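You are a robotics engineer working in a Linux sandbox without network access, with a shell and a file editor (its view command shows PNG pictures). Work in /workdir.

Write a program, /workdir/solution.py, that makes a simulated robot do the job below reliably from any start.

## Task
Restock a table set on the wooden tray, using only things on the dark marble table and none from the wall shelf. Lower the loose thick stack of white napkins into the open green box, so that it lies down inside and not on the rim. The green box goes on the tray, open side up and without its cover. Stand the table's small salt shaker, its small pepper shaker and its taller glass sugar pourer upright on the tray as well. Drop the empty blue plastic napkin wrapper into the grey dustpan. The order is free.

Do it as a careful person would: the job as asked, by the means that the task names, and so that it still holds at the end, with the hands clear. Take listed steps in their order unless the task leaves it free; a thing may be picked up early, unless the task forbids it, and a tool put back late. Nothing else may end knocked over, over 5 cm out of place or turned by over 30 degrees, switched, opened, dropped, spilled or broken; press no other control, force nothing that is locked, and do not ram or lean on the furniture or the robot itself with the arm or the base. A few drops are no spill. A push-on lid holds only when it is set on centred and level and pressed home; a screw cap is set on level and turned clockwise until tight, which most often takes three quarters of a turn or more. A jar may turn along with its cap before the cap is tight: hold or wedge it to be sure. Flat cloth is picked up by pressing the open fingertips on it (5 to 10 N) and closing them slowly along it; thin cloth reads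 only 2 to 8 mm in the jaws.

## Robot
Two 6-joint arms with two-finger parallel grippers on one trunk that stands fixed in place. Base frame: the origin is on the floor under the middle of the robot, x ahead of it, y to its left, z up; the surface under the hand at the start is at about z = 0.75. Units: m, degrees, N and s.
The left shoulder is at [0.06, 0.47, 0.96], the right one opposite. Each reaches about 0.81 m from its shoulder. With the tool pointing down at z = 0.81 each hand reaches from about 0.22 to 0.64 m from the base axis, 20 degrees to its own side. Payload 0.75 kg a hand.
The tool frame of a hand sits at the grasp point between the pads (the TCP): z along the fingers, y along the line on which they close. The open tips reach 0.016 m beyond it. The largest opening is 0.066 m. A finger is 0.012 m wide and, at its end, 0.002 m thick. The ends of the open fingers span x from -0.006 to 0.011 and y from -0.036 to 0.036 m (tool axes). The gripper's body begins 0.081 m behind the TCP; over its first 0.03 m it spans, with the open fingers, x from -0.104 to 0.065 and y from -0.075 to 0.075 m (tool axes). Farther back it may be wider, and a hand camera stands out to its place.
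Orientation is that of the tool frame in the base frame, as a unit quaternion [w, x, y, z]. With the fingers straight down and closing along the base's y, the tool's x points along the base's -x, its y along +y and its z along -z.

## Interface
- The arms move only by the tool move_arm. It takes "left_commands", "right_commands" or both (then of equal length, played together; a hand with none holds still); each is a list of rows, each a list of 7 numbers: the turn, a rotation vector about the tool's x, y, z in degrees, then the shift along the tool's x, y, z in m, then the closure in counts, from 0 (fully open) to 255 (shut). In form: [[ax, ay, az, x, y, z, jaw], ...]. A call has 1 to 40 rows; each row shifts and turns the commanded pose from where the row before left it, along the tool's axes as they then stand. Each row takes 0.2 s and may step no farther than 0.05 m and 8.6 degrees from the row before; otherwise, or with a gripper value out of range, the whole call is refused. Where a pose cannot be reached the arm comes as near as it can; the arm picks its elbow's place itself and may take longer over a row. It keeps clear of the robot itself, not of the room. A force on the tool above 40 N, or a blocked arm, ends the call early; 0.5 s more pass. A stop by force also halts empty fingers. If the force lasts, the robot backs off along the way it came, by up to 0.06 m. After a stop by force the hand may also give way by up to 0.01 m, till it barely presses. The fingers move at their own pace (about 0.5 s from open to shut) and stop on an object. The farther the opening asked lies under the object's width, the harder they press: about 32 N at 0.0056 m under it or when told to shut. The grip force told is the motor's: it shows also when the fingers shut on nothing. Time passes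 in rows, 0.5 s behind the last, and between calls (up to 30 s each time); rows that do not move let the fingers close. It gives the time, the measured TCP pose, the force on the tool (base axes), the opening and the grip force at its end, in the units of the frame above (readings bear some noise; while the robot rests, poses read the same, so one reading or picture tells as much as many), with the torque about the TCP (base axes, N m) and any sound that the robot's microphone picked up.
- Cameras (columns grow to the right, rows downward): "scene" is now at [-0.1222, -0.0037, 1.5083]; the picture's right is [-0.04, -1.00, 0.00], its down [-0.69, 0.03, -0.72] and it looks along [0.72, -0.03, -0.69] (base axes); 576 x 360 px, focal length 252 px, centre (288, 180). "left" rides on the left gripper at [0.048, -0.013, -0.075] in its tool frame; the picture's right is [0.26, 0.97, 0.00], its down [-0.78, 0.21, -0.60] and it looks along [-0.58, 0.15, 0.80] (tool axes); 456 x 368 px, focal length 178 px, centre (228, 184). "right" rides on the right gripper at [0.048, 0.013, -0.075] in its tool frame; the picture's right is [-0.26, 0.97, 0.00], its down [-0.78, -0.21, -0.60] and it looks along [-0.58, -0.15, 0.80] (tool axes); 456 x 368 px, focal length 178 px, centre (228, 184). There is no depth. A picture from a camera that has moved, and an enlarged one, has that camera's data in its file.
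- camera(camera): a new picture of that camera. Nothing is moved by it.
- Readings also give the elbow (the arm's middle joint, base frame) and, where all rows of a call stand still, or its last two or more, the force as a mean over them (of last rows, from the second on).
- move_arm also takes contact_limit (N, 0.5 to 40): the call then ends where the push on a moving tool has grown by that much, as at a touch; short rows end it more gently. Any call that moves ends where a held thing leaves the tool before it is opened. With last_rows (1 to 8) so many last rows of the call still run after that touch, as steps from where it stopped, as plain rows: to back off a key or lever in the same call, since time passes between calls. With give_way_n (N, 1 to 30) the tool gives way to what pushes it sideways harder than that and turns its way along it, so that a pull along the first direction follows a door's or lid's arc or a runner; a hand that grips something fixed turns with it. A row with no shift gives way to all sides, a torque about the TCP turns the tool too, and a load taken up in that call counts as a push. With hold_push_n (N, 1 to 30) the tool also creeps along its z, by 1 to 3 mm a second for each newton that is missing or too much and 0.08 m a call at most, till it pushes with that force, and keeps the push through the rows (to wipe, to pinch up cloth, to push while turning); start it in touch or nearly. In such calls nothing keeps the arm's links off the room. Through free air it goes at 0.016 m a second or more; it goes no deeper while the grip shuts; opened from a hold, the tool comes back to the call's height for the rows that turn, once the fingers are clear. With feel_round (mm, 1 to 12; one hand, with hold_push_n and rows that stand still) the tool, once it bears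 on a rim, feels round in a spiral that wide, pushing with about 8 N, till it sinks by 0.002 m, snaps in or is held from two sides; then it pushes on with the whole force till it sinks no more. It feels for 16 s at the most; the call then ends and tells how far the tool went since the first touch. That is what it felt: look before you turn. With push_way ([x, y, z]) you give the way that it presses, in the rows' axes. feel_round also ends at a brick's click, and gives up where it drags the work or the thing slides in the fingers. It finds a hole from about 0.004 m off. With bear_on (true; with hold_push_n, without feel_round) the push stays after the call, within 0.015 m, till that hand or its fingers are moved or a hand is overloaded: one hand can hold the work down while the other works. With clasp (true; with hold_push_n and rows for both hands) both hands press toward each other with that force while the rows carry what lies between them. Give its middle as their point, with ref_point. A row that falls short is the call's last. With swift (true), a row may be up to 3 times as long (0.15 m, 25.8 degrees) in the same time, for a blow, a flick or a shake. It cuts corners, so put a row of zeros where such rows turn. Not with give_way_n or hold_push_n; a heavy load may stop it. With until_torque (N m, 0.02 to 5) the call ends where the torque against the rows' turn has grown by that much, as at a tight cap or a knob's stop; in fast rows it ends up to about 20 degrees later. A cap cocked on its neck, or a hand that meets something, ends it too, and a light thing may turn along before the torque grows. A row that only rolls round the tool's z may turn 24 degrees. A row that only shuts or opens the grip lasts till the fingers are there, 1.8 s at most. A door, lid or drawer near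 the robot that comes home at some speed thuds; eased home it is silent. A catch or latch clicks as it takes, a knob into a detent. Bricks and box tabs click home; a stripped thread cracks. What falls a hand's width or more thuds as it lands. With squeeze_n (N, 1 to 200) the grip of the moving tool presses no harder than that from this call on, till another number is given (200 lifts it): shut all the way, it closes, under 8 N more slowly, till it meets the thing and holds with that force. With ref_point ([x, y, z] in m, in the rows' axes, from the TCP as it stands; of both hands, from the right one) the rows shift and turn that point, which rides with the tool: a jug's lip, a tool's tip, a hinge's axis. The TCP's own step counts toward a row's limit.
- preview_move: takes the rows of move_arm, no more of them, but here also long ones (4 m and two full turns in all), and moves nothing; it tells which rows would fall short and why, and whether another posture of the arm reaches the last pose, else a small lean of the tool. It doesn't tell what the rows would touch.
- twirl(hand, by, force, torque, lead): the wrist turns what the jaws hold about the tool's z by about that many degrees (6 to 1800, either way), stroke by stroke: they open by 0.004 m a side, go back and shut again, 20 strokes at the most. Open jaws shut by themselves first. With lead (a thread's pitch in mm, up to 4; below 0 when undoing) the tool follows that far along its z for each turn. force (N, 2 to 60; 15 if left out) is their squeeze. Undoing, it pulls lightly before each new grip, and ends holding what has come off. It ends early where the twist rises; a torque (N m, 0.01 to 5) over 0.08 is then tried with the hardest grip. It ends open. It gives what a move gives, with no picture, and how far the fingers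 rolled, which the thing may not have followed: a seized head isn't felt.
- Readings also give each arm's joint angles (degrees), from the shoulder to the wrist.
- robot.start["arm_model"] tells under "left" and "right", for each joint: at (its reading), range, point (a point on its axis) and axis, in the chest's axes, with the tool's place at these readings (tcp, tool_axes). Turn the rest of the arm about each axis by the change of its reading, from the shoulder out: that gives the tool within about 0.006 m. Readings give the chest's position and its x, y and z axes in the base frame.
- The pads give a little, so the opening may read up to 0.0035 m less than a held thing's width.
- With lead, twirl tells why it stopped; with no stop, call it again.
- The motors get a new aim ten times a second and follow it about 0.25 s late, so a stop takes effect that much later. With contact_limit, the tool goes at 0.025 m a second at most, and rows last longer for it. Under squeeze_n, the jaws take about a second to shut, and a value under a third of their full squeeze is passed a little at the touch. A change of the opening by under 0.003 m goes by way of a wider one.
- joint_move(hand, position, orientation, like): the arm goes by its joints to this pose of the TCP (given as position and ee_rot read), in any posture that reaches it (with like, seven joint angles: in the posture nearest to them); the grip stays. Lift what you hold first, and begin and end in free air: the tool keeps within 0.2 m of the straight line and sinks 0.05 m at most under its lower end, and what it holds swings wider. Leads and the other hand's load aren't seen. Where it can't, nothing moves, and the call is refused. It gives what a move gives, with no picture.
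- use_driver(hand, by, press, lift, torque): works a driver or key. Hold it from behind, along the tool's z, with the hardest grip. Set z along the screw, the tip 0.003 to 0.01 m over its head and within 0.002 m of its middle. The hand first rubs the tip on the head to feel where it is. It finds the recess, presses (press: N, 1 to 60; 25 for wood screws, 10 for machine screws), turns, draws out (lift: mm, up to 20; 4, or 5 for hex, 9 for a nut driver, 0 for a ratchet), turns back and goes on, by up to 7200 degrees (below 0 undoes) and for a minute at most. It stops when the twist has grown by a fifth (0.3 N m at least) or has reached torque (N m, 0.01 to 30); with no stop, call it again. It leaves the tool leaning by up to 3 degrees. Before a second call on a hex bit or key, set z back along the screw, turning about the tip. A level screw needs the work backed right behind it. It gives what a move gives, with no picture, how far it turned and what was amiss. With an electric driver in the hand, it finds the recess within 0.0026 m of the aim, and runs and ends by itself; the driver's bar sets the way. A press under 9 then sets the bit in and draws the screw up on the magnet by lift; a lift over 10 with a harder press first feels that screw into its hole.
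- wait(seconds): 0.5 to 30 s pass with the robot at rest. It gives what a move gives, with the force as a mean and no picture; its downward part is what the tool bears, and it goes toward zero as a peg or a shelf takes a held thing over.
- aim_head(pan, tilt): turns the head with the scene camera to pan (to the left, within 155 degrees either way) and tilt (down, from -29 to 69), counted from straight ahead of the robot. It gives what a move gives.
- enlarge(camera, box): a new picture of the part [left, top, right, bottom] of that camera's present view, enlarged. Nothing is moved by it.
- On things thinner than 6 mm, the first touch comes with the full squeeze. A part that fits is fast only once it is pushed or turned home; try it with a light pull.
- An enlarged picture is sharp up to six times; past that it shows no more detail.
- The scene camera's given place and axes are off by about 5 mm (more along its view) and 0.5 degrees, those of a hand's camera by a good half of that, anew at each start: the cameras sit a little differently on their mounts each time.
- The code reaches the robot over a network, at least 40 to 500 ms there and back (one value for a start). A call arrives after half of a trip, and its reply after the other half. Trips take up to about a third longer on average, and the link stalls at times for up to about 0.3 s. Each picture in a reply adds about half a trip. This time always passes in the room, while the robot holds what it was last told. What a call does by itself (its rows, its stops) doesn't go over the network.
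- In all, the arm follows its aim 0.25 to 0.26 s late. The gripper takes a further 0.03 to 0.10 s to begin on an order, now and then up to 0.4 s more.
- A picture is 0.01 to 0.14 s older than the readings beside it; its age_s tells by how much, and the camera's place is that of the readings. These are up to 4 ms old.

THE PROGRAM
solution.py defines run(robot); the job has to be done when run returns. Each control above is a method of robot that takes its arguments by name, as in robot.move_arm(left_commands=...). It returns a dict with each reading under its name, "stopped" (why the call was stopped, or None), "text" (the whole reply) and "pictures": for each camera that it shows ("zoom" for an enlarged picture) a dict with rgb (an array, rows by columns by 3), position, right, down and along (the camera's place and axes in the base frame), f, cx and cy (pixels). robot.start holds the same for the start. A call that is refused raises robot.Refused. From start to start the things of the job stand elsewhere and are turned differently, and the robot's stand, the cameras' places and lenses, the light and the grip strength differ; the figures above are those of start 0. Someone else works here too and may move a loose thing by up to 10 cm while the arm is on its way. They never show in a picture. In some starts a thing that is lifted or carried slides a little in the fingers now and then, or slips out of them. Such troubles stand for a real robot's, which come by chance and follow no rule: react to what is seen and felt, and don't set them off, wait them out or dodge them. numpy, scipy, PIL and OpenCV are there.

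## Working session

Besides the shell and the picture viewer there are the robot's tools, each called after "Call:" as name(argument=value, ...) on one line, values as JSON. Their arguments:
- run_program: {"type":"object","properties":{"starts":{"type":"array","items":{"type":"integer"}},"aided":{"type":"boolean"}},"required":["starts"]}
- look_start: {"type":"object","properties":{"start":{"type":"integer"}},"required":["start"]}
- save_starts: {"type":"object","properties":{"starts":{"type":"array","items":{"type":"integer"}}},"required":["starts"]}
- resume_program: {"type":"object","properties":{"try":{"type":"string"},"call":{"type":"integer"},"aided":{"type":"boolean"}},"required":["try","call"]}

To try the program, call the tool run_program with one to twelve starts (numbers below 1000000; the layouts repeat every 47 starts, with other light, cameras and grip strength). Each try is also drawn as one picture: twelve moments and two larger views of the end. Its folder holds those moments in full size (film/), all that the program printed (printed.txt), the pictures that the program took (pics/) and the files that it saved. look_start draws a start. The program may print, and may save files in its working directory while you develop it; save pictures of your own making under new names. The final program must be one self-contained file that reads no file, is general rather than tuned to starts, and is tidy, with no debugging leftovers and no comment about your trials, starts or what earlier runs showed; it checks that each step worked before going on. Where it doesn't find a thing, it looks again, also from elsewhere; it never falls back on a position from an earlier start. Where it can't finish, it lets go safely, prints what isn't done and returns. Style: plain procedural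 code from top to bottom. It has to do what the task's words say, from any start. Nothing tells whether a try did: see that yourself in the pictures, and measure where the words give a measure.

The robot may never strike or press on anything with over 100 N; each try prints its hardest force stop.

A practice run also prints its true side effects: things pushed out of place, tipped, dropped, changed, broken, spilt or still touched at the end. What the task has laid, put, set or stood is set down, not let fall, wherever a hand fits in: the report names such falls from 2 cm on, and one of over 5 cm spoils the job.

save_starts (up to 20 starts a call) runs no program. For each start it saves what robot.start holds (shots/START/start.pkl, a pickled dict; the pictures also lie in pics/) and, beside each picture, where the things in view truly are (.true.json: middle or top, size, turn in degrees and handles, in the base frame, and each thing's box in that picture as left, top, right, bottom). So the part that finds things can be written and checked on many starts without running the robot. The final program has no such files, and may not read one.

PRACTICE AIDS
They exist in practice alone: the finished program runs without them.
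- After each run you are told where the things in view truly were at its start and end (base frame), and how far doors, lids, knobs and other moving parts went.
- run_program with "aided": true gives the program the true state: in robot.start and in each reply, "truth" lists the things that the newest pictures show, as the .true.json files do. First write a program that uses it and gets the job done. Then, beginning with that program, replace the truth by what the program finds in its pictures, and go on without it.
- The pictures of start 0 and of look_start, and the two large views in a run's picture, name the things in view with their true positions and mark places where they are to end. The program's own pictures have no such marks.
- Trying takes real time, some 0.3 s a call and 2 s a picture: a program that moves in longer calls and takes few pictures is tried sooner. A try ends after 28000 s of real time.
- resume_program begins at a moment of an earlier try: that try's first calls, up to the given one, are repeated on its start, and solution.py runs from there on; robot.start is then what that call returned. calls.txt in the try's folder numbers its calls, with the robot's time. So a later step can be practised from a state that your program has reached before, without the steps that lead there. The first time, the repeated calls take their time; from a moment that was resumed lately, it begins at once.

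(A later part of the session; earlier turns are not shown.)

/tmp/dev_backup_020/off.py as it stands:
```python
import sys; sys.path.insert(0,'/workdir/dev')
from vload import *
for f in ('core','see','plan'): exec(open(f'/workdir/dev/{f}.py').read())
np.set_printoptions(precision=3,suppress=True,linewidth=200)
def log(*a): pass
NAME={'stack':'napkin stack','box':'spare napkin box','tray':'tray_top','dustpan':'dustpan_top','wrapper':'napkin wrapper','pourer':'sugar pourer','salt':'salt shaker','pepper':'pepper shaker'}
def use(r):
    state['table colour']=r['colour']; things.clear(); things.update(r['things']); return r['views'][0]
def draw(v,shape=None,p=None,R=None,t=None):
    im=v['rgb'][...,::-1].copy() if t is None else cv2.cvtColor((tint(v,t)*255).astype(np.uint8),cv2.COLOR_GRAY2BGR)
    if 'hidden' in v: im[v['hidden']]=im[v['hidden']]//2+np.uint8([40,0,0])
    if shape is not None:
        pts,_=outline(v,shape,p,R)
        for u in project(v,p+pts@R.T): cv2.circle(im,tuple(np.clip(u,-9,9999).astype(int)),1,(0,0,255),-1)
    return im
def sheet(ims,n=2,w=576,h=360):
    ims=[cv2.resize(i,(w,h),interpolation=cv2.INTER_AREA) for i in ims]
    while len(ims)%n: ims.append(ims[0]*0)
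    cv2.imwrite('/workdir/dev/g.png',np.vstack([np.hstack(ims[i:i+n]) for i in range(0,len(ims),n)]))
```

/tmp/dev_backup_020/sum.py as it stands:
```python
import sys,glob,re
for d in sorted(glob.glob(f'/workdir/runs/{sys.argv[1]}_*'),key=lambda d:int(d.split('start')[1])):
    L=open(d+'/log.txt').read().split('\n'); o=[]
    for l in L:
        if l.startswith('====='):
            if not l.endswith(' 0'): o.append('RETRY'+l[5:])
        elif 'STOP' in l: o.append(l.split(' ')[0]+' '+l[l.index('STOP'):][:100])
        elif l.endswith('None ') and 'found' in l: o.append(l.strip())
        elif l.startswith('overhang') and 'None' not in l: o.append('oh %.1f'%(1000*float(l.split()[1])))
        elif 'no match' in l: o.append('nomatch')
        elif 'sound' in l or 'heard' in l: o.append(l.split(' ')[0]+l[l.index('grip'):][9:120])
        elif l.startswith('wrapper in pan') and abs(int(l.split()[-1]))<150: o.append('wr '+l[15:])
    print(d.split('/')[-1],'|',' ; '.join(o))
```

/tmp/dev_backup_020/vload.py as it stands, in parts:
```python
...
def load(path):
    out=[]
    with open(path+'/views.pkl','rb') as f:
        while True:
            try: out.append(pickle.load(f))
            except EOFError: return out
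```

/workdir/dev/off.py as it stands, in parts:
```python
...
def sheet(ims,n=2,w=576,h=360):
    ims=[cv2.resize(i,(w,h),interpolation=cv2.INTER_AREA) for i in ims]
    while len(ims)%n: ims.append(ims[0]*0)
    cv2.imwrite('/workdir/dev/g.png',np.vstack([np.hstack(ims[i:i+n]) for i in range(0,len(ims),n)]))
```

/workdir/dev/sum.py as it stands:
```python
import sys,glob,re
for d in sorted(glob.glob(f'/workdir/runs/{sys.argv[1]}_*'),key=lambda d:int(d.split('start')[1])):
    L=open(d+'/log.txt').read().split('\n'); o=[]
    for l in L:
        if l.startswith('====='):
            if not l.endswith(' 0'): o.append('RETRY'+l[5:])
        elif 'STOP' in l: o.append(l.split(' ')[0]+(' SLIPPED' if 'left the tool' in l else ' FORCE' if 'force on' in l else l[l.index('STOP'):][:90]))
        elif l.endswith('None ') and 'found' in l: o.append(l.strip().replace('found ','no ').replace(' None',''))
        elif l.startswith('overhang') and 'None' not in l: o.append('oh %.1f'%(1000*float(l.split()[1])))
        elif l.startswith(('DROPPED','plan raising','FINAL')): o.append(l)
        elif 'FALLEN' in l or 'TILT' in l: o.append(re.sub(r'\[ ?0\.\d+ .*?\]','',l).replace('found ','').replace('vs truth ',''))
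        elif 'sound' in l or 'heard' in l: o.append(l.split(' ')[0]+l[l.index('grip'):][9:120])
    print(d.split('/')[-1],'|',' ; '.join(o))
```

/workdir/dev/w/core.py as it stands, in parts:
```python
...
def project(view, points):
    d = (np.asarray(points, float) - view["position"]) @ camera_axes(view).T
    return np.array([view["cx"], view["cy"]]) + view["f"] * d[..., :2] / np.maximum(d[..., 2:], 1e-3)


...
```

Call:
run_program(starts=[42,491,19,27,1,9,15,11,4,30,496,497], aided=true)

```text
start 42: the program ran to its end; ended at 297 s after 188 calls; force stops 0; side effects: none; picture: runs/047_start42/film.png
truly, at the start (base frame, m): napkin stack middle [0.37, 0.28, 0.767]; spare napkin box top [0.303, 0.05, 0.753], turned 63.0 degrees; spare napkin box middle [0.303, 0.05, 0.78], turned 63.0 degrees; tray top [0.571, -0.036, 0.759], turned -94.0 degrees; salt shaker middle [0.264, -0.114, 0.794], turned -104.0 degrees; pepper shaker middle [0.263, -0.2, 0.794], turned -143.0 degrees; sugar pourer middle [0.277, -0.361, 0.817], turned -115.0 degrees; napkin wrapper middle [0.533, 0.521, 0.763]; dustpan top [0.6, 0.29, 0.755], turned 0.0 degrees; wooden tray middle [0.571, -0.036, 0.781], turned -94.0 degrees; dustpan middle [0.562, 0.29, 0.782], turned 0.0 degrees; standing paper napkin middle [0.599, -0.39, 0.84], its own corners [[0.598, -0.358, 0.79], [0.603, -0.422, 0.79], [0.605, -0.432, 0.888], [0.592, -0.348, 0.888]], 8% lying open
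truly, at the end (base frame, m): napkin stack middle [0.551, 0.015, 0.778]; spare napkin box top [0.553, 0.012, 0.762], turned 176.0 degrees; spare napkin box middle [0.553, 0.012, 0.789], turned 176.0 degrees; tray top [0.571, -0.036, 0.759], turned -94.0 degrees; salt shaker middle [0.572, -0.112, 0.803], turned 156.0 degrees; pepper shaker middle [0.502, -0.145, 0.803], turned -114.0 degrees; sugar pourer middle [0.628, -0.155, 0.826], turned 159.0 degrees; napkin wrapper middle [0.603, 0.28, 0.771]; dustpan top [0.6, 0.29, 0.755], turned 0.0 degrees
All done.

start 491: the program ran to its end; ended at 267 s after 200 calls; force stops 0; side effects: none; picture: runs/047_start491/film.png
truly, at the start (base frame, m): napkin stack middle [0.37, 0.28, 0.767]; spare napkin box top [0.272, 0.153, 0.753], turned 86.0 degrees; spare napkin box middle [0.272, 0.153, 0.78], turned 86.0 degrees; tray top [0.56, -0.04, 0.759], turned -90.0 degrees; salt shaker middle [0.266, -0.059, 0.794], turned 67.0 degrees; pepper shaker middle [0.244, -0.27, 0.794], turned -15.0 degrees; sugar pourer middle [0.286, -0.365, 0.817], turned 122.0 degrees; napkin wrapper middle [0.533, 0.521, 0.763]; dustpan top [0.589, 0.287, 0.755], turned 177.0 degrees; dustpan middle [0.627, 0.285, 0.782], turned 177.0 degrees; wooden tray middle [0.56, -0.04, 0.781], turned -90.0 degrees; standing paper napkin middle [0.599, -0.39, 0.84], its own corners [[0.598, -0.358, 0.79], [0.603, -0.422, 0.79], [0.605, -0.432, 0.888], [0.592, -0.348, 0.888]], 8% lying open
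truly, at the end (base frame, m): napkin stack middle [0.527, 0.01, 0.778]; spare napkin box top [0.529, 0.007, 0.762], turned -180.0 degrees; spare napkin box middle [0.529, 0.007, 0.789], turned -180.0 degrees; tray top [0.56, -0.04, 0.759], turned -90.0 degrees; salt shaker middle [0.56, -0.153, 0.803], turned 126.0 degrees; pepper shaker middle [0.501, -0.116, 0.803], turned -24.0 degrees; sugar pourer middle [0.624, -0.099, 0.826], turned 41.0 degrees; napkin wrapper middle [0.593, 0.284, 0.767]; dustpan top [0.589, 0.287, 0.755], turned 177.0 degrees; standing paper napkin middle [0.599, -0.39, 0.84], its own corners [[0.598, -0.358, 0.79], [0.603, -0.422, 0.79], [0.605, -0.432, 0.888], [0.592, -0.348, 0.888]], 8% lying open
All done.

start 19: the program ran to its end; ended at 427 s after 219 calls; force stops 0; side effects: none; picture: runs/047_start19/film.png
truly, at the start (base frame, m): napkin stack middle [0.42, 0.23, 0.767]; spare napkin box top [0.37, -0.02, 0.753], turned -27.0 degrees; spare napkin box middle [0.37, -0.02, 0.78], turned -27.0 degrees; tray top [0.636, -0.095, 0.759], turned 88.0 degrees; salt shaker middle [0.285, -0.168, 0.794], turned 85.0 degrees; pepper shaker middle [0.444, -0.37, 0.794], turned -25.0 degrees; sugar pourer middle [0.36, -0.374, 0.817], turned -3.0 degrees; napkin wrapper middle [0.583, 0.471, 0.763]; dustpan top [0.632, 0.256, 0.755], turned -3.0 degrees; wooden tray middle [0.636, -0.095, 0.781], turned 88.0 degrees; dustpan middle [0.594, 0.258, 0.782], turned -3.0 degrees
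truly, at the end (base frame, m): napkin stack middle [0.611, -0.039, 0.778]; spare napkin box top [0.614, -0.036, 0.762], turned -4.0 degrees; spare napkin box middle [0.614, -0.036, 0.789], turned -4.0 degrees; tray top [0.636, -0.095, 0.759], turned 88.0 degrees; salt shaker middle [0.636, -0.211, 0.803], turned 122.0 degrees; pepper shaker middle [0.57, -0.189, 0.803], turned -101.0 degrees; sugar pourer middle [0.7, -0.176, 0.826], turned 94.0 degrees; napkin wrapper middle [0.632, 0.244, 0.77]; dustpan top [0.632, 0.256, 0.755], turned -3.0 degrees
All done.

start 27: the program ran to its end; ended at 799 s after 407 calls; force stops 0; side effects: pepper tipped; picture: runs/047_start27/film.png
truly, at the start (base frame, m): napkin stack middle [0.42, 0.23, 0.767]; spare napkin box top [0.339, 0.097, 0.753], turned -1.0 degrees; spare napkin box middle [0.339, 0.097, 0.78], turned -1.0 degrees; tray top [0.643, -0.093, 0.759], turned 94.0 degrees; salt shaker middle [0.298, -0.094, 0.794], turned -61.0 degrees; pepper shaker middle [0.314, -0.265, 0.794], turned -61.0 degrees; sugar pourer middle [0.428, -0.298, 0.817], turned 85.0 degrees; napkin wrapper middle [0.583, 0.471, 0.763]; dustpan top [0.65, 0.24, 0.755], turned 0.0 degrees; wooden tray middle [0.643, -0.093, 0.781], turned 94.0 degrees; dustpan middle [0.612, 0.24, 0.782], turned 0.0 degrees
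truly, at the end (base frame, m): napkin stack middle [0.614, -0.046, 0.778]; spare napkin box middle [0.616, -0.048, 0.789], turned -87.0 degrees; salt shaker middle [0.652, -0.166, 0.803], turned -166.0 degrees; pepper shaker middle [0.344, -0.206, 0.768], turned -26.0 degrees; sugar pourer middle [0.721, -0.201, 0.826], turned -4.0 degrees; napkin wrapper middle [0.667, 0.23, 0.765]; dustpan top [0.65, 0.24, 0.755], turned 0.0 degrees
Not done: stand the pepper shaker on the tray

start 1: the program ran to its end; ended at 318 s after 207 calls; force stops 0; side effects: none; picture: runs/047_start1/film.png
truly, at the start (base frame, m): napkin stack middle [0.42, 0.23, 0.767]; spare napkin box top [0.305, 0.08, 0.753], turned 111.0 degrees; spare napkin box middle [0.305, 0.08, 0.78], turned 111.0 degrees; tray top [0.628, -0.083, 0.759], turned -99.0 degrees; salt shaker middle [0.327, -0.101, 0.794], turned -36.0 degrees; pepper shaker middle [0.387, -0.238, 0.794], turned -163.0 degrees; sugar pourer middle [0.466, -0.389, 0.817], turned -18.0 degrees; napkin wrapper middle [0.583, 0.471, 0.763]; dustpan top [0.68, 0.265, 0.755], turned 0.0 degrees
truly, at the end (base frame, m): napkin stack middle [0.627, -0.02, 0.778]; spare napkin box top [0.629, -0.021, 0.762], turned 68.0 degrees; spare napkin box middle [0.629, -0.021, 0.789], turned 68.0 degrees; tray top [0.628, -0.083, 0.759], turned -99.0 degrees; salt shaker middle [0.614, -0.196, 0.803], turned 25.0 degrees; pepper shaker middle [0.556, -0.168, 0.803], turned -137.0 degrees; sugar pourer middle [0.684, -0.15, 0.826], turned -47.0 degrees; napkin wrapper middle [0.695, 0.258, 0.768]; dustpan top [0.68, 0.265, 0.755], turned 0.0 degrees
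All done.

start 9: the program ran to its end; ended at 376 s after 201 calls; force stops 0; side effects: none; picture: runs/047_start9/film.png
truly, at the start (base frame, m): napkin stack middle [0.42, 0.23, 0.767]; spare napkin box top [0.328, 0.048, 0.753], turned 122.0 degrees; spare napkin box middle [0.328, 0.048, 0.78], turned 122.0 degrees; tray top [0.61, -0.09, 0.759], turned -90.0 degrees; salt shaker middle [0.361, -0.134, 0.794], turned -19.0 degrees; pepper shaker middle [0.31, -0.214, 0.794], turned 40.0 degrees; sugar pourer middle [0.397, -0.409, 0.817], turned 13.0 degrees; napkin wrapper middle [0.583, 0.471, 0.763]; dustpan top [0.65, 0.24, 0.755], turned 0.0 degrees; wooden tray middle [0.61, -0.09, 0.781], turned -90.0 degrees; standing paper napkin middle [0.649, -0.44, 0.84], its own corners [[0.648, -0.408, 0.79], [0.653, -0.472, 0.79], [0.655, -0.482, 0.888], [0.642, -0.398, 0.888]], 8% lying open; full napkin box middle [0.65, -0.44, 0.785], turned -82.0 degrees; dustpan middle [0.612, 0.24, 0.782], turned 0.0 degrees
truly, at the end (base frame, m): napkin stack middle [0.596, -0.029, 0.778]; spare napkin box top [0.599, -0.03, 0.762], turned 61.0 degrees; spare napkin box middle [0.599, -0.03, 0.789], turned 61.0 degrees; tray top [0.61, -0.09, 0.759], turned -90.0 degrees; salt shaker middle [0.612, -0.164, 0.803], turned -8.0 degrees; pepper shaker middle [0.549, -0.203, 0.803], turned 7.0 degrees; sugar pourer middle [0.671, -0.203, 0.826], turned -79.0 degrees; napkin wrapper middle [0.656, 0.228, 0.767]; dustpan top [0.65, 0.24, 0.755], turned 0.0 degrees
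All done.

start 15: the program ran to its end; ended at 388 s after 243 calls; force stops 0; side effects: none; picture: runs/047_start15/film.png
truly, at the start (base frame, m): napkin stack middle [0.42, 0.23, 0.767]; spare napkin box top [0.311, 0.001, 0.753], turned 83.0 degrees; spare napkin box middle [0.311, 0.001, 0.78], turned 83.0 degrees; tray top [0.61, -0.09, 0.759], turned -90.0 degrees; salt shaker middle [0.363, -0.133, 0.794], turned 110.0 degrees; pepper shaker middle [0.379, -0.323, 0.794], turned 98.0 degrees; sugar pourer middle [0.46, -0.43, 0.817], turned -32.0 degrees; napkin wrapper middle [0.583, 0.471, 0.763]; dustpan top [0.609, 0.244, 0.755], turned -174.0 degrees; wooden tray middle [0.61, -0.09, 0.781], turned -90.0 degrees; dustpan middle [0.647, 0.248, 0.782], turned -174.0 degrees
truly, at the end (base frame, m): napkin stack middle [0.586, -0.028, 0.778]; spare napkin box top [0.583, -0.025, 0.762], turned -1.0 degrees; spare napkin box middle [0.583, -0.025, 0.789], turned -1.0 degrees; tray top [0.61, -0.09, 0.759], turned -90.0 degrees; salt shaker middle [0.615, -0.16, 0.803], turned -19.0 degrees; pepper shaker middle [0.548, -0.204, 0.803], turned 92.0 degrees; sugar pourer middle [0.673, -0.203, 0.826], turned -106.0 degrees; napkin wrapper middle [0.613, 0.237, 0.766]; dustpan top [0.609, 0.244, 0.755], turned -174.0 degrees
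All done.

start 11: the program ran to its end; ended at 318 s after 278 calls; force stops 0; side effects: none; picture: runs/047_start11/film.png
truly, at the start (base frame, m): napkin stack middle [0.42, 0.23, 0.767]; spare napkin box top [0.352, 0.018, 0.753], turned 54.0 degrees; spare napkin box middle [0.352, 0.018, 0.78], turned 54.0 degrees; tray top [0.632, -0.106, 0.759], turned 100.0 degrees; salt shaker middle [0.28, -0.117, 0.794], turned 180.0 degrees; pepper shaker middle [0.367, -0.169, 0.794], turned -127.0 degrees; sugar pourer middle [0.326, -0.279, 0.817], turned 125.0 degrees; napkin wrapper middle [0.583, 0.471, 0.763]; dustpan top [0.65, 0.24, 0.755], turned 0.0 degrees; wooden tray middle [0.632, -0.106, 0.781], turned 100.0 degrees; dustpan middle [0.612, 0.24, 0.782], turned 0.0 degrees
truly, at the end (base frame, m): napkin stack middle [0.348, 0.018, 0.769]; spare napkin box top [0.349, 0.014, 0.753], turned 54.0 degrees; spare napkin box middle [0.349, 0.014, 0.78], turned 54.0 degrees; tray top [0.632, -0.106, 0.759], turned 100.0 degrees; salt shaker middle [0.573, -0.119, 0.803], turned -144.0 degrees; pepper shaker middle [0.591, -0.207, 0.803], turned 171.0 degrees; sugar pourer middle [0.554, -0.007, 0.826], turned 28.0 degrees; napkin wrapper middle [0.649, 0.235, 0.769]; dustpan top [0.65, 0.24, 0.755], turned 0.0 degrees
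Not done: set the green box on the tray

start 4: the program ran to its end; ended at 326 s after 207 calls; force stops 0; side effects: none; picture: runs/047_start4/film.png
truly, at the start (base frame, m): napkin stack middle [0.42, 0.23, 0.767]; spare napkin box top [0.319, 0.069, 0.753], turned 117.0 degrees; spare napkin box middle [0.319, 0.069, 0.78], turned 117.0 degrees; tray top [0.612, -0.156, 0.759], turned 94.0 degrees; salt shaker middle [0.273, -0.155, 0.794], turned 58.0 degrees; pepper shaker middle [0.331, -0.26, 0.794], turned 9.0 degrees; sugar pourer middle [0.369, -0.347, 0.817], turned -110.0 degrees; napkin wrapper middle [0.583, 0.471, 0.763]; dustpan top [0.65, 0.24, 0.755], turned 0.0 degrees; dustpan middle [0.612, 0.24, 0.782], turned 0.0 degrees
truly, at the end (base frame, m): napkin stack middle [0.564, -0.064, 0.778]; spare napkin box top [0.564, -0.063, 0.762], turned 95.0 degrees; spare napkin box middle [0.564, -0.063, 0.789], turned 95.0 degrees; tray top [0.612, -0.156, 0.759], turned 94.0 degrees; salt shaker middle [0.553, -0.199, 0.803], turned 90.0 degrees; pepper shaker middle [0.581, -0.274, 0.803], turned -9.0 degrees; sugar pourer middle [0.635, -0.193, 0.826], turned -63.0 degrees; napkin wrapper middle [0.667, 0.237, 0.767]; dustpan top [0.65, 0.24, 0.755], turned 0.0 degrees
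All done.

start 30: the program ran to its end; ended at 298 s after 203 calls; force stops 0; side effects: none; picture: runs/047_start30/film.png
truly, at the start (base frame, m): napkin stack middle [0.42, 0.23, 0.767]; spare napkin box top [0.399, -0.012, 0.753], turned 100.0 degrees; spare napkin box middle [0.399, -0.012, 0.78], turned 100.0 degrees; tray top [0.644, -0.106, 0.759], turned 87.0 degrees; salt shaker middle [0.294, -0.165, 0.794], turned -40.0 degrees; pepper shaker middle [0.409, -0.122, 0.794], turned 25.0 degrees; sugar pourer middle [0.454, -0.358, 0.817], turned -20.0 degrees; napkin wrapper middle [0.583, 0.471, 0.763]; dustpan top [0.649, 0.257, 0.755], turned 4.0 degrees
truly, at the end (base frame, m): napkin stack middle [0.624, -0.044, 0.778]; spare napkin box middle [0.622, -0.042, 0.789], turned 86.0 degrees; tray top [0.644, -0.106, 0.759], turned 87.0 degrees; salt shaker middle [0.644, -0.222, 0.803], turned -99.0 degrees; pepper shaker middle [0.581, -0.196, 0.803], turned -51.0 degrees; sugar pourer middle [0.71, -0.187, 0.826], turned -57.0 degrees; napkin wrapper middle [0.658, 0.246, 0.768]; dustpan top [0.649, 0.257, 0.755], turned 4.0 degrees
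All done.

start 496: the program ran to its end; ended at 275 s after 200 calls; force stops 0; side effects: none; picture: runs/047_start496/film.png
truly, at the start (base frame, m): napkin stack middle [0.37, 0.23, 0.767]; spare napkin box top [0.274, 0.097, 0.753], turned 71.0 degrees; spare napkin box middle [0.274, 0.097, 0.78], turned 71.0 degrees; tray top [0.544, -0.086, 0.759], turned -95.0 degrees; salt shaker middle [0.298, -0.11, 0.794], turned -104.0 degrees; pepper shaker middle [0.336, -0.241, 0.794], turned 46.0 degrees; sugar pourer middle [0.438, -0.341, 0.817], turned 140.0 degrees; napkin wrapper middle [0.533, 0.471, 0.763]; dustpan top [0.6, 0.24, 0.755], turned 0.0 degrees; wooden tray middle [0.544, -0.086, 0.781], turned -95.0 degrees; standing paper napkin middle [0.599, -0.44, 0.84], its own corners [[0.598, -0.408, 0.79], [0.603, -0.472, 0.79], [0.605, -0.482, 0.888], [0.592, -0.398, 0.888]], 8% lying open
truly, at the end (base frame, m): napkin stack middle [0.528, -0.011, 0.778]; spare napkin box top [0.526, -0.007, 0.762], turned -5.0 degrees; spare napkin box middle [0.526, -0.007, 0.789], turned -5.0 degrees; tray top [0.544, -0.086, 0.759], turned -95.0 degrees; salt shaker middle [0.537, -0.199, 0.803], turned -115.0 degrees; pepper shaker middle [0.475, -0.156, 0.803], turned 44.0 degrees; sugar pourer middle [0.603, -0.151, 0.826], turned -118.0 degrees; napkin wrapper middle [0.613, 0.237, 0.767]; dustpan top [0.6, 0.24, 0.755], turned 0.0 degrees; standing paper napkin middle [0.599, -0.44, 0.84], its own corners [[0.598, -0.408, 0.79], [0.603, -0.472, 0.79], [0.605, -0.482, 0.888], [0.592, -0.398, 0.888]], 8% lying open
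All done.

start 497: the program ran to its end; ended at 335 s after 202 calls; force stops 0; side effects: none; picture: runs/047_start497/film.png
truly, at the start (base frame, m): napkin stack middle [0.42, 0.23, 0.767]; spare napkin box top [0.339, 0.097, 0.753], turned -1.0 degrees; spare napkin box middle [0.339, 0.097, 0.78], turned -1.0 degrees; tray top [0.643, -0.093, 0.759], turned 94.0 degrees; salt shaker middle [0.298, -0.094, 0.794], turned -61.0 degrees; pepper shaker middle [0.314, -0.265, 0.794], turned -61.0 degrees; sugar pourer middle [0.428, -0.298, 0.817], turned 85.0 degrees; napkin wrapper middle [0.583, 0.471, 0.763]; dustpan top [0.65, 0.24, 0.755], turned 0.0 degrees; wooden tray middle [0.643, -0.093, 0.781], turned 94.0 degrees; dustpan middle [0.612, 0.24, 0.782], turned 0.0 degrees
truly, at the end (base frame, m): napkin stack middle [0.613, -0.053, 0.778]; spare napkin box top [0.612, -0.05, 0.762], turned -87.0 degrees; spare napkin box middle [0.612, -0.05, 0.789], turned -87.0 degrees; salt shaker middle [0.645, -0.166, 0.803], turned 148.0 degrees; pepper shaker middle [0.587, -0.21, 0.803], turned -103.0 degrees; sugar pourer middle [0.713, -0.205, 0.826], turned 8.0 degrees; napkin wrapper middle [0.662, 0.227, 0.766]; dustpan top [0.65, 0.24, 0.755], turned 0.0 degrees
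All done.
```

```bash
cd /workdir; python3 dev/sum.py 047 | cut -c1-900; echo; grep -n -E "^=====|^plan|STOP|FALLEN|TILT" runs/047_start11/log.txt | cut -c1-170 | head -50
```

```text
047_start1 | [50] no pourer hand ; [69] no pourer hand ; oh -6.1 ; FINAL ; oh -8.2
047_start4 | RETRY pourer 1 ; oh -5.3 ; FINAL ; oh -5.1
047_start9 | [65] no pourer hand ; [66] no pourer head ; oh -7.0 ; FINAL ; oh -8.7
047_start11 | [49] no pourer hand ; [69] no pourer hand ; [70] no pourer head ; [100] no pepper hand ; oh -6.7 ; RETRY box 1 ; RETRY box 2 ; RETRY box 3 ; RETRY box 4 ; FINAL ; oh -6.3 ; RETRY box 1 ; RETRY box 2 ; FINAL ; oh -6.3 ; RETRY box 1 ; FINAL ; oh -6.3
047_start15 | [49] no pourer hand ; [68] no pourer hand ; [69] no pourer head ; [107] SLIPPED ; [111] no pepper hand ; RETRY pepper 1 ; [130] SLIPPED ; [134] no pepper hand ; RETRY pepper 2 ; oh -6.2 ; FINAL ; oh -3.9
047_start19 | [65] no pourer hand ; [77] SLIPPED ; [81] no salt hand ; RETRY salt 1 ; [146] no stack head ; [149] no stack head ; [159] no box head ; [159] no box hand ; [161] no box head ; oh -9.6 ; [188] no box head ; [192] no box head ; FINAL ; oh -3.8
047_start27 | [47] no pourer hand ; RETRY pourer 1 ; [64] no pourer hand ; [84] no pourer hand ; [85] no pourer head ; [123] SLIPPED ; [127] no pepper hand ; [128] no pepper head ; [131] no pepper head ; [138] pepper head  250 s=0.29 [-17. -22.] TILT 93 z 0.769 FALLEN ; [145] pepper head  250 s=0.29 [-17. -22.] TILT 93 z 0.769 FALLEN ; RETRY pepper 1 ; plan raising pepper 0.7 right 250.00000000000003 [ 0.  0. -1.] [-0.9397  0.342   0.    ] ; [155] pepper hand  246 s=0.36 [-17. -21.] TILT 93 z 0.769 FALLEN ; [163] pepper head  250 s=0.29 [-17. -22.] TILT 93 z 0.769 FALLEN ; RETRY pepper 2 ; plan raising pepper 0.7 right 250.00000000000003 [ 0.  0. -1.]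 [-0.9397  0.342   0.    ] ; [174] pepper hand  240 s=0.39 [-17. -17.] TILT 93 z 0.769 FALLEN ; [182] pepper head  250 s=0.29 [-18. -21.] TILT 93 z 0.769 FALLEN ; RETRY pepper 3 ; plan raising pepper 0.7 right 250.00000000000003 [ 0.  0. -1.
047_start30 | [51] no pourer hand ; [72] no pourer hand ; oh -5.6 ; FINAL ; oh -5.2
047_start42 | oh -7.5 ; FINAL ; oh -1.4
047_start491 | oh -6.0 ; FINAL ; oh -2.5
047_start496 | oh -7.0 ; FINAL ; oh -5.2
047_start497 | [50] no pourer hand ; [67] no pourer hand ; [68] no pourer head ; oh -6.3 ; FINAL ; oh -6.2

34:===== wrapper 0
56:===== pourer 0
57:plan pourer 5.2 [ 60. 110.  13.]
95:===== salt 0
96:plan salt 3.1 [30.  -2.3 34.3]
131:===== pepper 0
132:plan pepper 2.5 [ 20.  103.9  40.9]
160:===== stack 0
163:plan stack 2.8 [-90.  276.6 233.6]
208:===== box 0
224:===== box 1
238:===== box 2
252:===== box 3
266:===== box 4
287:===== box 0
301:===== box 1
315:===== box 2
336:===== box 0
350:===== box 1
```

```bash
cd /workdir; awk '/===== pepper 0/{f=1} f' runs/047_start27/log.txt | grep -v "^locate" | cut -c1-190 | head -90
```

```text
===== pepper 0
plan pepper 3.2 [ 30.  115.4  72.1]
[116] t=232.9 r p=[ 0.329  -0.3003  0.9098] err=[-0.1  0.9  1.7] rot=0.0 F=[14.  4. -4.] open=0.0648 grip=0.2 
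   jar score pepper 0 0.67
[117] found pepper hand [ 0.309 -0.258  0.75 ] 0 s=0.67 vs truth [-5.  7.]
[118] t=236.3 r p=[ 0.3175 -0.2781  0.8619] err=[-0.5 -2.3  1.4] rot=0.6 F=[ 3. -1.  6.] open=0.0648 grip=0.1 
   jar score pepper 0 0.58
[119] found pepper hand [ 0.308 -0.258  0.75 ] 0 s=0.58 vs truth [-6.  7.]
[120] t=239.2 r p=[ 0.3149 -0.2727  0.854 ] err=[-0.6  0.1 -0.4] rot=0.3 F=[ 0. -1.  6.] open=0.0648 grip=0.0 
[121] t=241.1 r p=[ 0.307  -0.2561  0.8208] err=[-0.3 -0.4 -0.7] rot=0.4 F=[ 4. -0.  6.] open=0.0648 grip=0.2 
[122] t=243.5 r p=[ 0.3066 -0.2551  0.8201] jaws F=[4. 0. 6.] open=0.035 grip=32.5 
[123] t=246.3 r p=[ 0.3812 -0.2414  0.8662] err=[-200.2  -40.2  -24.9] rot=29.6 F=[14.  4. -6.] open=0.0002 grip=25.9 STOP stopped in row 8 (right hand): the held thing left the tool; the co
[124] t=248.8 r p=[ 0.3789 -0.2413  0.8663] jaws F=[ 9.  3. -6.] open=0.0528 grip=0.1 
[125] t=250.9 r p=[ 0.3829 -0.2621  0.9567] err=[-1.5  1.6  3.3] rot=0.6 F=[ -1.   0. -10.] open=0.0528 grip=0.0 
[126] found tray head [ 0.638 -0.087  0.75 ] 3 s=0.91 vs truth [-5.  6.] -0.7
   jar score pepper 0 0.25
[127] found pepper hand None 
   jar score pepper 0 0.21
[128] found pepper head None 
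[130] t=260.1 r p=[ 0.2197 -0.4898  1.0587] err=[-0.3  0.2 -1.3] rot=0.7 F=[ -7.   4. -10.] open=0.066 grip=0.2 
   jar score pepper 0 0.2
[131] found pepper head None 
[138] found tray head [ 0.638 -0.087  0.75 ] 3 s=0.93 vs truth [-5.  6.] -0.7
[138] found dustpan head [0.648 0.251 0.75 ] -0 s=0.74 vs truth [-2. 11.] -0.2
[138] found stack head [0.418 0.237 0.75 ] 6 s=0.87 vs truth [-2.  7.]
[138] found box head [0.337 0.104 0.75 ] -1 s=1.00 vs truth [-2.  7.] -0.1
[138] found cream box head [ 0.642 -0.434  0.75 ] 7 s=0.78 
[138] found wrapper head [0.673 0.236 0.75 ] 88 s=1.00 vs truth [6. 6.]
   jar score pourer 0 0.54
[138] found pourer head [ 0.716 -0.197  0.759] 0 s=0.54 vs truth [-5.  4.]
   jar score salt 0 0.56
[138] found salt head [ 0.644 -0.161  0.759] 0 s=0.56 vs truth [-8.  5.]
   jar score pepper 0 0.33
   jar score pepper 2 0.29
[138] found pepper head [ 0.327 -0.228  0.75 ] 250 s=0.29 vs truth [-17. -22.] TILT 93 z 0.769 FALLEN
[145] found tray head [ 0.638 -0.087  0.75 ] 3 s=0.93 vs truth [-5.  6.] -0.7
[145] found dustpan head [0.648 0.251 0.75 ] -0 s=0.74 vs truth [-2. 11.] -0.2
[145] found stack head [0.418 0.237 0.75 ] 6 s=0.87 vs truth [-2.  7.]
[145] found box head [0.336 0.104 0.75 ] -1 s=1.00 vs truth [-3.  7.] -0.0
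[145] found cream box head [ 0.642 -0.434  0.75 ] 7 s=0.78 
[145] found wrapper head [0.673 0.236 0.75 ] 88 s=1.00 vs truth [6. 6.]
   jar score pourer 0 0.54
[145] found pourer head [ 0.716 -0.197  0.759] 0 s=0.54 vs truth [-5.  4.]
   jar score salt 0 0.56
[145] found salt head [ 0.643 -0.161  0.759] 0 s=0.56 vs truth [-9.  5.]
   jar score pepper 0 0.33
   jar score pepper 2 0.29
[145] found pepper head [ 0.327 -0.228  0.75 ] 250 s=0.29 vs truth [-17. -22.] TILT 93 z 0.769 FALLEN
===== pepper 1
plan raising pepper 0.7 right 250.00000000000003 [ 0.  0. -1.] [-0.9397  0.342   0.    ]
[146] t=297.4 r p=[ 0.3191 -0.2544  0.8539] err=[ 1.9 -0.4  0.8] rot=0.6 F=[-9. -8.  2.] open=0.0551 grip=0.1 
[148] t=300.6 r p=[ 0.3188 -0.2537  0.8131] err=[1.6 0.3 0. ] rot=0.3 F=[3. 3. 6.] open=0.0551 grip=0.1 
[149] t=303.3 r p=[ 0.317  -0.2541  0.7735] err=[-0.2 -0.   0.3] rot=0.8 F=[4. 2. 7.] open=0.0551 grip=0.1 
[150] t=308.8 r p=[ 0.316  -0.2555  0.7713] jaws F=[1. 0. 4.] open=0.0 grip=7.4 
[152] t=311.7 r p=[ 0.3156 -0.255   0.7708] jaws F=[2. 2. 3.] open=0.055 grip=0.0 
[153] t=313.8 r p=[ 0.3154 -0.2553  0.8612] err=[-0.3 -0.3  0.5] rot=0.1 F=[  0.  -1. -10.] open=0.055 grip=0.0 
[154] found tray head [ 0.637 -0.086  0.75 ] 3 s=0.92 vs truth [-6.  7.] -0.8
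   jar score pepper 2 0.36
[155] found pepper hand [ 0.327 -0.227  0.75 ] 246 s=0.36 vs truth [-17. -21.] TILT 93 z 0.769 FALLEN
[156] t=321.5 r p=[ 0.2214 -0.4911  1.0618] err=[ 1.4 -1.1  1.8] rot=1.1 F=[ 2.  1. -9.] open=0.0659 grip=0.1 
[163] found tray head [ 0.638 -0.087  0.75 ] 3 s=0.93 vs truth [-5.  6.] -0.7
[163] found dustpan head [0.648 0.251 0.75 ] -0 s=0.76 vs truth [-2. 11.] -0.1
[163] found stack head [0.418 0.237 0.75 ] 6 s=0.86 vs truth [-2.  7.]
[163] found box head [0.336 0.104 0.75 ] -1 s=1.00 vs truth [-3.  7.] -0.0
[163] found cream box head [ 0.642 -0.434  0.75 ] 7 s=0.78 
[163] found wrapper head [0.673 0.236 0.75 ] 88 s=1.00 vs truth [6. 6.]
   jar score pourer 0 0.54
[163] found pourer head [ 0.716 -0.197  0.759] 0 s=0.54 vs truth [-5.  4.]
   jar score salt 0 0.56
[163] found salt head [ 0.643 -0.161  0.759] 0 s=0.56 vs truth [-9.  5.]
   jar score pepper 0 0.33
   jar score pepper 2 0.29
[163] found pepper head [ 0.327 -0.228  0.75 ] 250 s=0.29 vs truth [-17. -22.] TILT 93 z 0.769 FALLEN
===== pepper 2
plan raising pepper 0.7 right 250.00000000000003 [ 0.  0. -1.] [-0.9397  0.342   0.    ]
[164] t=342.3 r p=[ 0.3221 -0.2564  0.8532] err=[ 4.9 -2.3  0. ] rot=1.1 F=[-9. -8.  2.] open=0.0551 grip=0.1 
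[166] t=345.6 r p=[ 0.3208 -0.2495  0.8165] err=[3.6 4.5 3.4] rot=1.0 F=[4. 2. 7.] open=0.0551 grip=0.1 
[167] t=346.7 r p=[ 0.3173 -0.2541  0.8129] err=[ 0.1 -0.1 -0.3] rot=0.2 F=[1. 3. 4.] open=0.0551 grip=0.0 
[168] t=349.2 r p=[ 0.3173 -0.2547  0.7738] err=[ 0.1 -0.7  0.7] rot=0.3 F=[2. 2. 5.] open=0.0551 grip=0.1 
[169] t=354.0 r p=[ 0.3167 -0.2552  0.7714] jaws F=[-1. -2.  4.] open=0.0 grip=0.0 
[171] t=357.0 r p=[ 0.3162 -0.2555  0.7711] jaws F=[ 1. -0.  3.] open=0.0549 grip=0.1 
[172] t=359.4 r p=[ 0.3173 -0.2542  0.8614] err=[1.  1.  0.3] rot=0.3 F=[ -2.  -2. -10.] open=0.0549 grip=0.1 
[173] found tray head [ 0.638 -0.086  0.75 ] 3 s=0.92 vs truth [-5.  7.] -0.8
   jar score pepper 2 0.39
[174] found pepper hand [ 0.327 -0.223  0.75 ] 240 s=0.39 vs truth [-17. -17.] TILT 93 z 0.769 FALLEN
[175] t=366.9 r p=[ 0.2162 -0.4913  1.0619] err=[-3.8 -1.3  1.9] rot=1.5 F=[ 2.  1. -9.] open=0.0661 grip=0.1 
[182] found tray head [ 0.638 -0.087  0.75 ] 3 s=0.93 vs truth [-5.  6.] -0.7
[182] found dustpan head [0.648 0.251 0.75 ] -0 s=0.76 vs truth [-2. 11.] -0.1
[182] found stack head [0.418 0.237 0.75 ] 6 s=0.87 vs truth [-2.  7.]
[182] found box head [0.337 0.104 0.75 ] -1 s=1.00 vs truth [-2.  7.] -0.0
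```

```bash
cd /workdir; sed -n 56,96p runs/047_start11/log.txt | grep -v "^locate" | cut -c1-170; ls runs/047_start27/pics | tr '\n' ' ' | sed 's/[0-9]*_[a-z]*\.json //g; s/[0-9]*_[a-z]*\.true\.json //g' | cut -c1-1800; cat dev/t_lyset.py; cat dev/vload.py
```

```text
===== pourer 0
plan pourer 5.2 [ 60. 110.  13.]
[46] t=89.2 r p=[ 0.3628 -0.3602  0.9226] err=[ 1.7 -1.  -1. ] rot=0.3 F=[-13.   2.   1.] open=0.0662 grip=0.1 
   jar score pourer 0 0.57
[47] found pourer hand [ 0.33  -0.273  0.75 ] 0 s=0.57 vs truth [4. 6.]
[48] t=92.2 r p=[ 0.3419 -0.3085  0.897 ] err=[-1.2 -0.3  0.9] rot=0.4 F=[ 3. -1.  5.] open=0.0662 grip=0.1 
   jar score pourer 0 0.45
[49] found pourer hand None 
   jar score pourer 0 0.72
[50] found pourer head [ 0.332 -0.28   0.75 ] 0 s=0.72 vs truth [ 6. -1.]
[51] t=94.6 r p=[ 0.3428 -0.3092  0.8926] err=[-0.4 -0.1  0. ] rot=0.2 F=[-1.  0.  6.] open=0.0662 grip=0.1 
[52] t=96.3 r p=[ 0.3323 -0.2785  0.872 ] err=[ 0.4 -0.3 -1.6] rot=0.3 F=[ 4. -2.  6.] open=0.0662 grip=0.2 
[53] t=98.3 r p=[ 0.3319 -0.2771  0.8717] jaws F=[ 5. -2.  7.] open=0.0531 grip=25.8 
[56] t=111.7 r p=[ 0.5622 -0.0023  0.9437] err=[1.  2.3 1. ] rot=0.8 F=[2. 4. 2.] open=0.0531 grip=25.1 
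[58] found tray head [ 0.641 -0.107  0.75 ] 10 s=0.96 vs truth [ 9. -1.] -0.1
[59] t=114.4 r p=[ 0.5639 -0.0069  0.9251] err=[ 3.  -1.7 -0.6] rot=0.5 F=[1. 4. 2.] open=0.0531 grip=25.6 
[60] t=115.2 r p=[ 0.56   -0.0046  0.918 ] err=[-1.   0.7 -7.7] rot=0.8 F=[ 9. 13. -6.] open=0.0531 grip=25.5 
[61] t=116.1 r p=[ 0.5607 -0.0058  0.9199] err=[-0.3 -0.6 -5.8] rot=0.6 F=[ -4.  -6. -10.] open=0.0531 grip=25.8 
[62] t=116.9 r p=[ 0.5608 -0.0037  0.924 ] err=[-0.2  1.5 -1.7] rot=0.1 F=[-2. -4. -9.] open=0.0531 grip=25.6 
[63] t=117.8 r p=[ 0.5594 -0.0061  0.917 ] err=[-1.6 -0.8 -8.7] rot=0.6 F=[ 16.  24. -11.] open=0.0531 grip=25.6 
[64] t=120.0 r p=[ 0.5633 -0.0059  0.8965] err=[ 2.3 -0.6 18.9] rot=1.3 F=[1. 3. 2.] open=0.0531 grip=25.4 
[65] t=121.5 r p=[ 0.5608 -0.0039  0.8808] err=[-0.2  1.3  3.1] rot=0.7 F=[-13. -20.   3.] open=0.0531 grip=25.8 
[66] t=123.4 r p=[ 0.562  -0.0023  0.8841] jaws F=[-12. -17.   3.] open=0.0659 grip=0.1 
[67] t=125.4 r p=[ 0.5154 -0.0125  0.9525] err=[-2.   0.2 -9.1] rot=0.9 F=[13. 18. -5.] open=0.0659 grip=0.1 
[68] found tray head [ 0.641 -0.106  0.75 ] 10 s=0.98 vs truth [ 9. -0.] -0.1
   jar score pourer 0 0.35
[69] found pourer hand None 
   jar score pourer 0 0.16
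[70] found pourer head None 
[72] t=132.7 r p=[ 0.2213 -0.4903  1.0592] err=[ 1.3 -0.3 -0.8] rot=0.5 F=[-8. -0. -9.] open=0.0659 grip=0.0 
   jar score pourer 0 0.67
[73] found pourer head [ 0.561 -0.004  0.759] 0 s=0.67 vs truth [7. 3.]
[74] found tray head [ 0.641 -0.106  0.75 ] 10 s=0.97 vs truth [ 9. -0.] -0.3
   jar score salt 0 0.71
[75] found salt head [ 0.284 -0.116  0.75 ] 0 s=0.71 vs truth [4. 1.]
===== salt 0
plan salt 3.1 [30.  -2.3 34.3]
000_left.png 000_right.png 000_scene.png 005_scene.png 006_zoom.png 007_zoom.png 008_zoom.png 009_zoom.png 010_zoom.png 011_zoom.png 014_right.png 016_right.png 019_right.png 023_left.png 026_left.png 028_left.png 029_zoom.png 031_zoom.png 034_left.png 035_zoom.png 037_left.png 038_zoom.png 044_zoom.png 053_zoom.png 054_zoom.png 055_zoom.png 056_zoom.png 060_right.png 061_zoom.png 062_zoom.png 063_right.png 067_scene.png 068_zoom.png 069_zoom.png 070_zoom.png 071_zoom.png 072_zoom.png 073_zoom.png 077_right.png 079_right.png 080_zoom.png 089_right.png 090_zoom.png 101_right.png 102_zoom.png 103_right.png 104_zoom.png 107_zoom.png 108_zoom.png 109_zoom.png 113_right.png 115_right.png 126_right.png 127_zoom.png 133_right.png 134_zoom.png 135_right.png 136_right.png 137_zoom.png 138_zoom.png 142_right.png 144_right.png 152_zoom.png 153_right.png 154_zoom.png 158_zoom.png 159_scene.png 160_zoom.png 161_zoom.png 162_zoom.png 163_zoom.png 164_zoom.png 165_zoom.png 166_scene.png 167_zoom.png 168_zoom.png 169_zoom.png 170_zoom.png 171_zoom.png 172_zoom.png 175_right.png 179_zoom.png 183_zoom.png 184_right.png 186_scene.png 187_zoom.png 188_zoom.png 189_zoom.png 190_zoom.png 191_zoom.png 192_zoom.png 195_right.png 200_zoom.png 203_zoom.png 204_right.png 207_scene.png 208_zoom.png 209_zoom.png 210_zoom.png 211_zoom.png 212_zoom.png 213_zoom.png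 216_right.png 221_zoom.png 224_zoom.png 225_right.png 228_scene.png 229_zoom.png 230_zoom.png 231_zoom.png 232_zoom.png 233_zoom.png 234_zoom.png 236_right.png 241_zoom.png 244_zoom.png 245_right.png 246_zoom.png 247_zoom.png 248_zoom.png 249_zoom.png 253_left.png 254_zoom.png 260_left.png 261_zoom.png 266_zoom.png 270_left.png 271_zoom.png 272_left.png 273_zoom.png 276_left.png 277_zoom.png 283_zoom.png 285_zoom.png 287_zoom.png 289_zoom.
exec(open('/workdir/dev/off.py').read())
import glob
S=[]
for d in sorted(glob.glob('runs/021_start15/views.pkl')+glob.glob('runs/02[2-9]*/views.pkl')+glob.glob('runs/03*/views.pkl')):
    rs=load(d[:-10]); first=[r for r in rs if r['tag']=='survey'][0]['views'][0]
    for r in rs:
        for name in JARS:
            t=r['truth'].get(NAME[name])
            if t is None or not 80<t.get('tilt',0)<100: continue
            if r['tag'] not in ('spot '+name,'end','dropped','survey'): continue
            v=r['views'][0]; c=np.array(t['centre'])
            if not in_sight(v,project(v,c[None]))[0]: continue
            S.append(dict(run=d.split('/')[1],n=r['n'],tag=r['tag'],name=name,view=v,first=first,colour=r['colour'],things=r['things'],c=c,kind='hand' if 'table' in v else 'head',t=t))
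pickle.dump(S,open('/tmp/lyset.pkl','wb'))
for i,s in enumerate(S): print(i,s['run'],s['n'],s['tag'],s['name'],s['kind'],s['c'],s['t'].get('yaw'),s['t']['tilt'],s['view']['rgb'].shape[:2],round(s['view']['f']))
import pickle,sys
def load(path):
    out=[]
    with open(path+'/views.pkl','rb') as f:
        while True:
            try: out.append(pickle.load(f))
            except EOFError: return out
```

Call:
save_starts(starts=[30,31,32,33,34,35,36,37,38,39,40,41,42,43,44,45,46])

```text
shots/30: start.pkl, pics/000_scene.true.json, pics/000_right.true.json, pics/000_left.true.json
shots/31: start.pkl, pics/000_scene.true.json, pics/000_right.true.json, pics/000_left.true.json
shots/32: start.pkl, pics/000_scene.true.json, pics/000_right.true.json, pics/000_left.true.json
shots/33: start.pkl, pics/000_scene.true.json, pics/000_right.true.json, pics/000_left.true.json
shots/34: start.pkl, pics/000_scene.true.json, pics/000_right.true.json, pics/000_left.true.json
shots/35: start.pkl, pics/000_scene.true.json, pics/000_right.true.json, pics/000_left.true.json
shots/36: start.pkl, pics/000_scene.true.json, pics/000_right.true.json, pics/000_left.true.json
shots/37: start.pkl, pics/000_scene.true.json, pics/000_right.true.json, pics/000_left.true.json
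shots/38: start.pkl, pics/000_scene.true.json, pics/000_right.true.json, pics/000_left.true.json
shots/39: start.pkl, pics/000_scene.true.json, pics/000_right.true.json, pics/000_left.true.json
shots/40: start.pkl, pics/000_scene.true.json, pics/000_right.true.json, pics/000_left.true.json
shots/41: start.pkl, pics/000_scene.true.json, pics/000_right.true.json, pics/000_left.true.json
shots/42: start.pkl, pics/000_scene.true.json, pics/000_right.true.json, pics/000_left.true.json
shots/43: start.pkl, pics/000_scene.true.json, pics/000_right.true.json, pics/000_left.true.json
shots/44: start.pkl, pics/000_scene.true.json, pics/000_right.true.json, pics/000_left.true.json
shots/45: start.pkl, pics/000_scene.true.json, pics/000_right.true.json, pics/000_left.true.json
shots/46: start.pkl, pics/000_scene.true.json, pics/000_right.true.json, pics/000_left.true.json
```

```bash
cd /workdir; cat > /tmp/v.py <<'E'
exec(open('/workdir/dev/off.py').read())
rs=load('runs/047_start27')
first=[r for r in rs if r['tag']=='survey'][0]['views'][0]
ims=[]
for r in rs:
    if r['n'] in (127,131,138,155,174) and r['tag'] in('spot pepper','survey'):
        v=r['views'][0]; t=r['truth']['pepper shaker']; print(r['n'],r['tag'],v['rgb'].shape,t)
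        im=v['rgb'][...,::-1].copy(); u=project(v,np.array(t['centre'])+[-.005,.007,0]).astype(int)
        cv2.circle(im,tuple(u),2,(0,0,255),-1)
        cv2.circle(im,tuple(project(v,np.array([.327,-.228,.77])).astype(int)),2,(0,255,0),-1)
        if 'table' not in v: im=im[max(u[1]-100,0):u[1]+100,max(u[0]-160,0):u[0]+160]
        ims.append(im)
ims+= [cv2.imread(f'runs/047_start27/pics/{n}.png') for n in ('175_right',)]
sheet(ims,3)
E
python3 /tmp/v.py
```

```text
127 spot pepper (368, 456, 3) {'name': 'pepper shaker', 'centre': [0.344, -0.206, 0.769], 'size': [0.042, 0.042, 0.088], 'yaw': -26.0, 'tilt': 93, 'foot_top_z': [0.737, 0.8]}
131 spot pepper (360, 576, 3) {'name': 'pepper shaker', 'centre': [0.344, -0.206, 0.769], 'size': [0.042, 0.042, 0.088], 'yaw': -26.0, 'tilt': 93, 'foot_top_z': [0.737, 0.8]}
155 spot pepper (368, 456, 3) {'name': 'pepper shaker', 'centre': [0.344, -0.206, 0.769], 'size': [0.042, 0.042, 0.088], 'yaw': -26.0, 'tilt': 93, 'foot_top_z': [0.737, 0.8]}
174 spot pepper (368, 456, 3) {'name': 'pepper shaker', 'centre': [0.344, -0.206, 0.769], 'size': [0.042, 0.042, 0.088], 'yaw': -26.0, 'tilt': 93, 'foot_top_z': [0.737, 0.8]}
```

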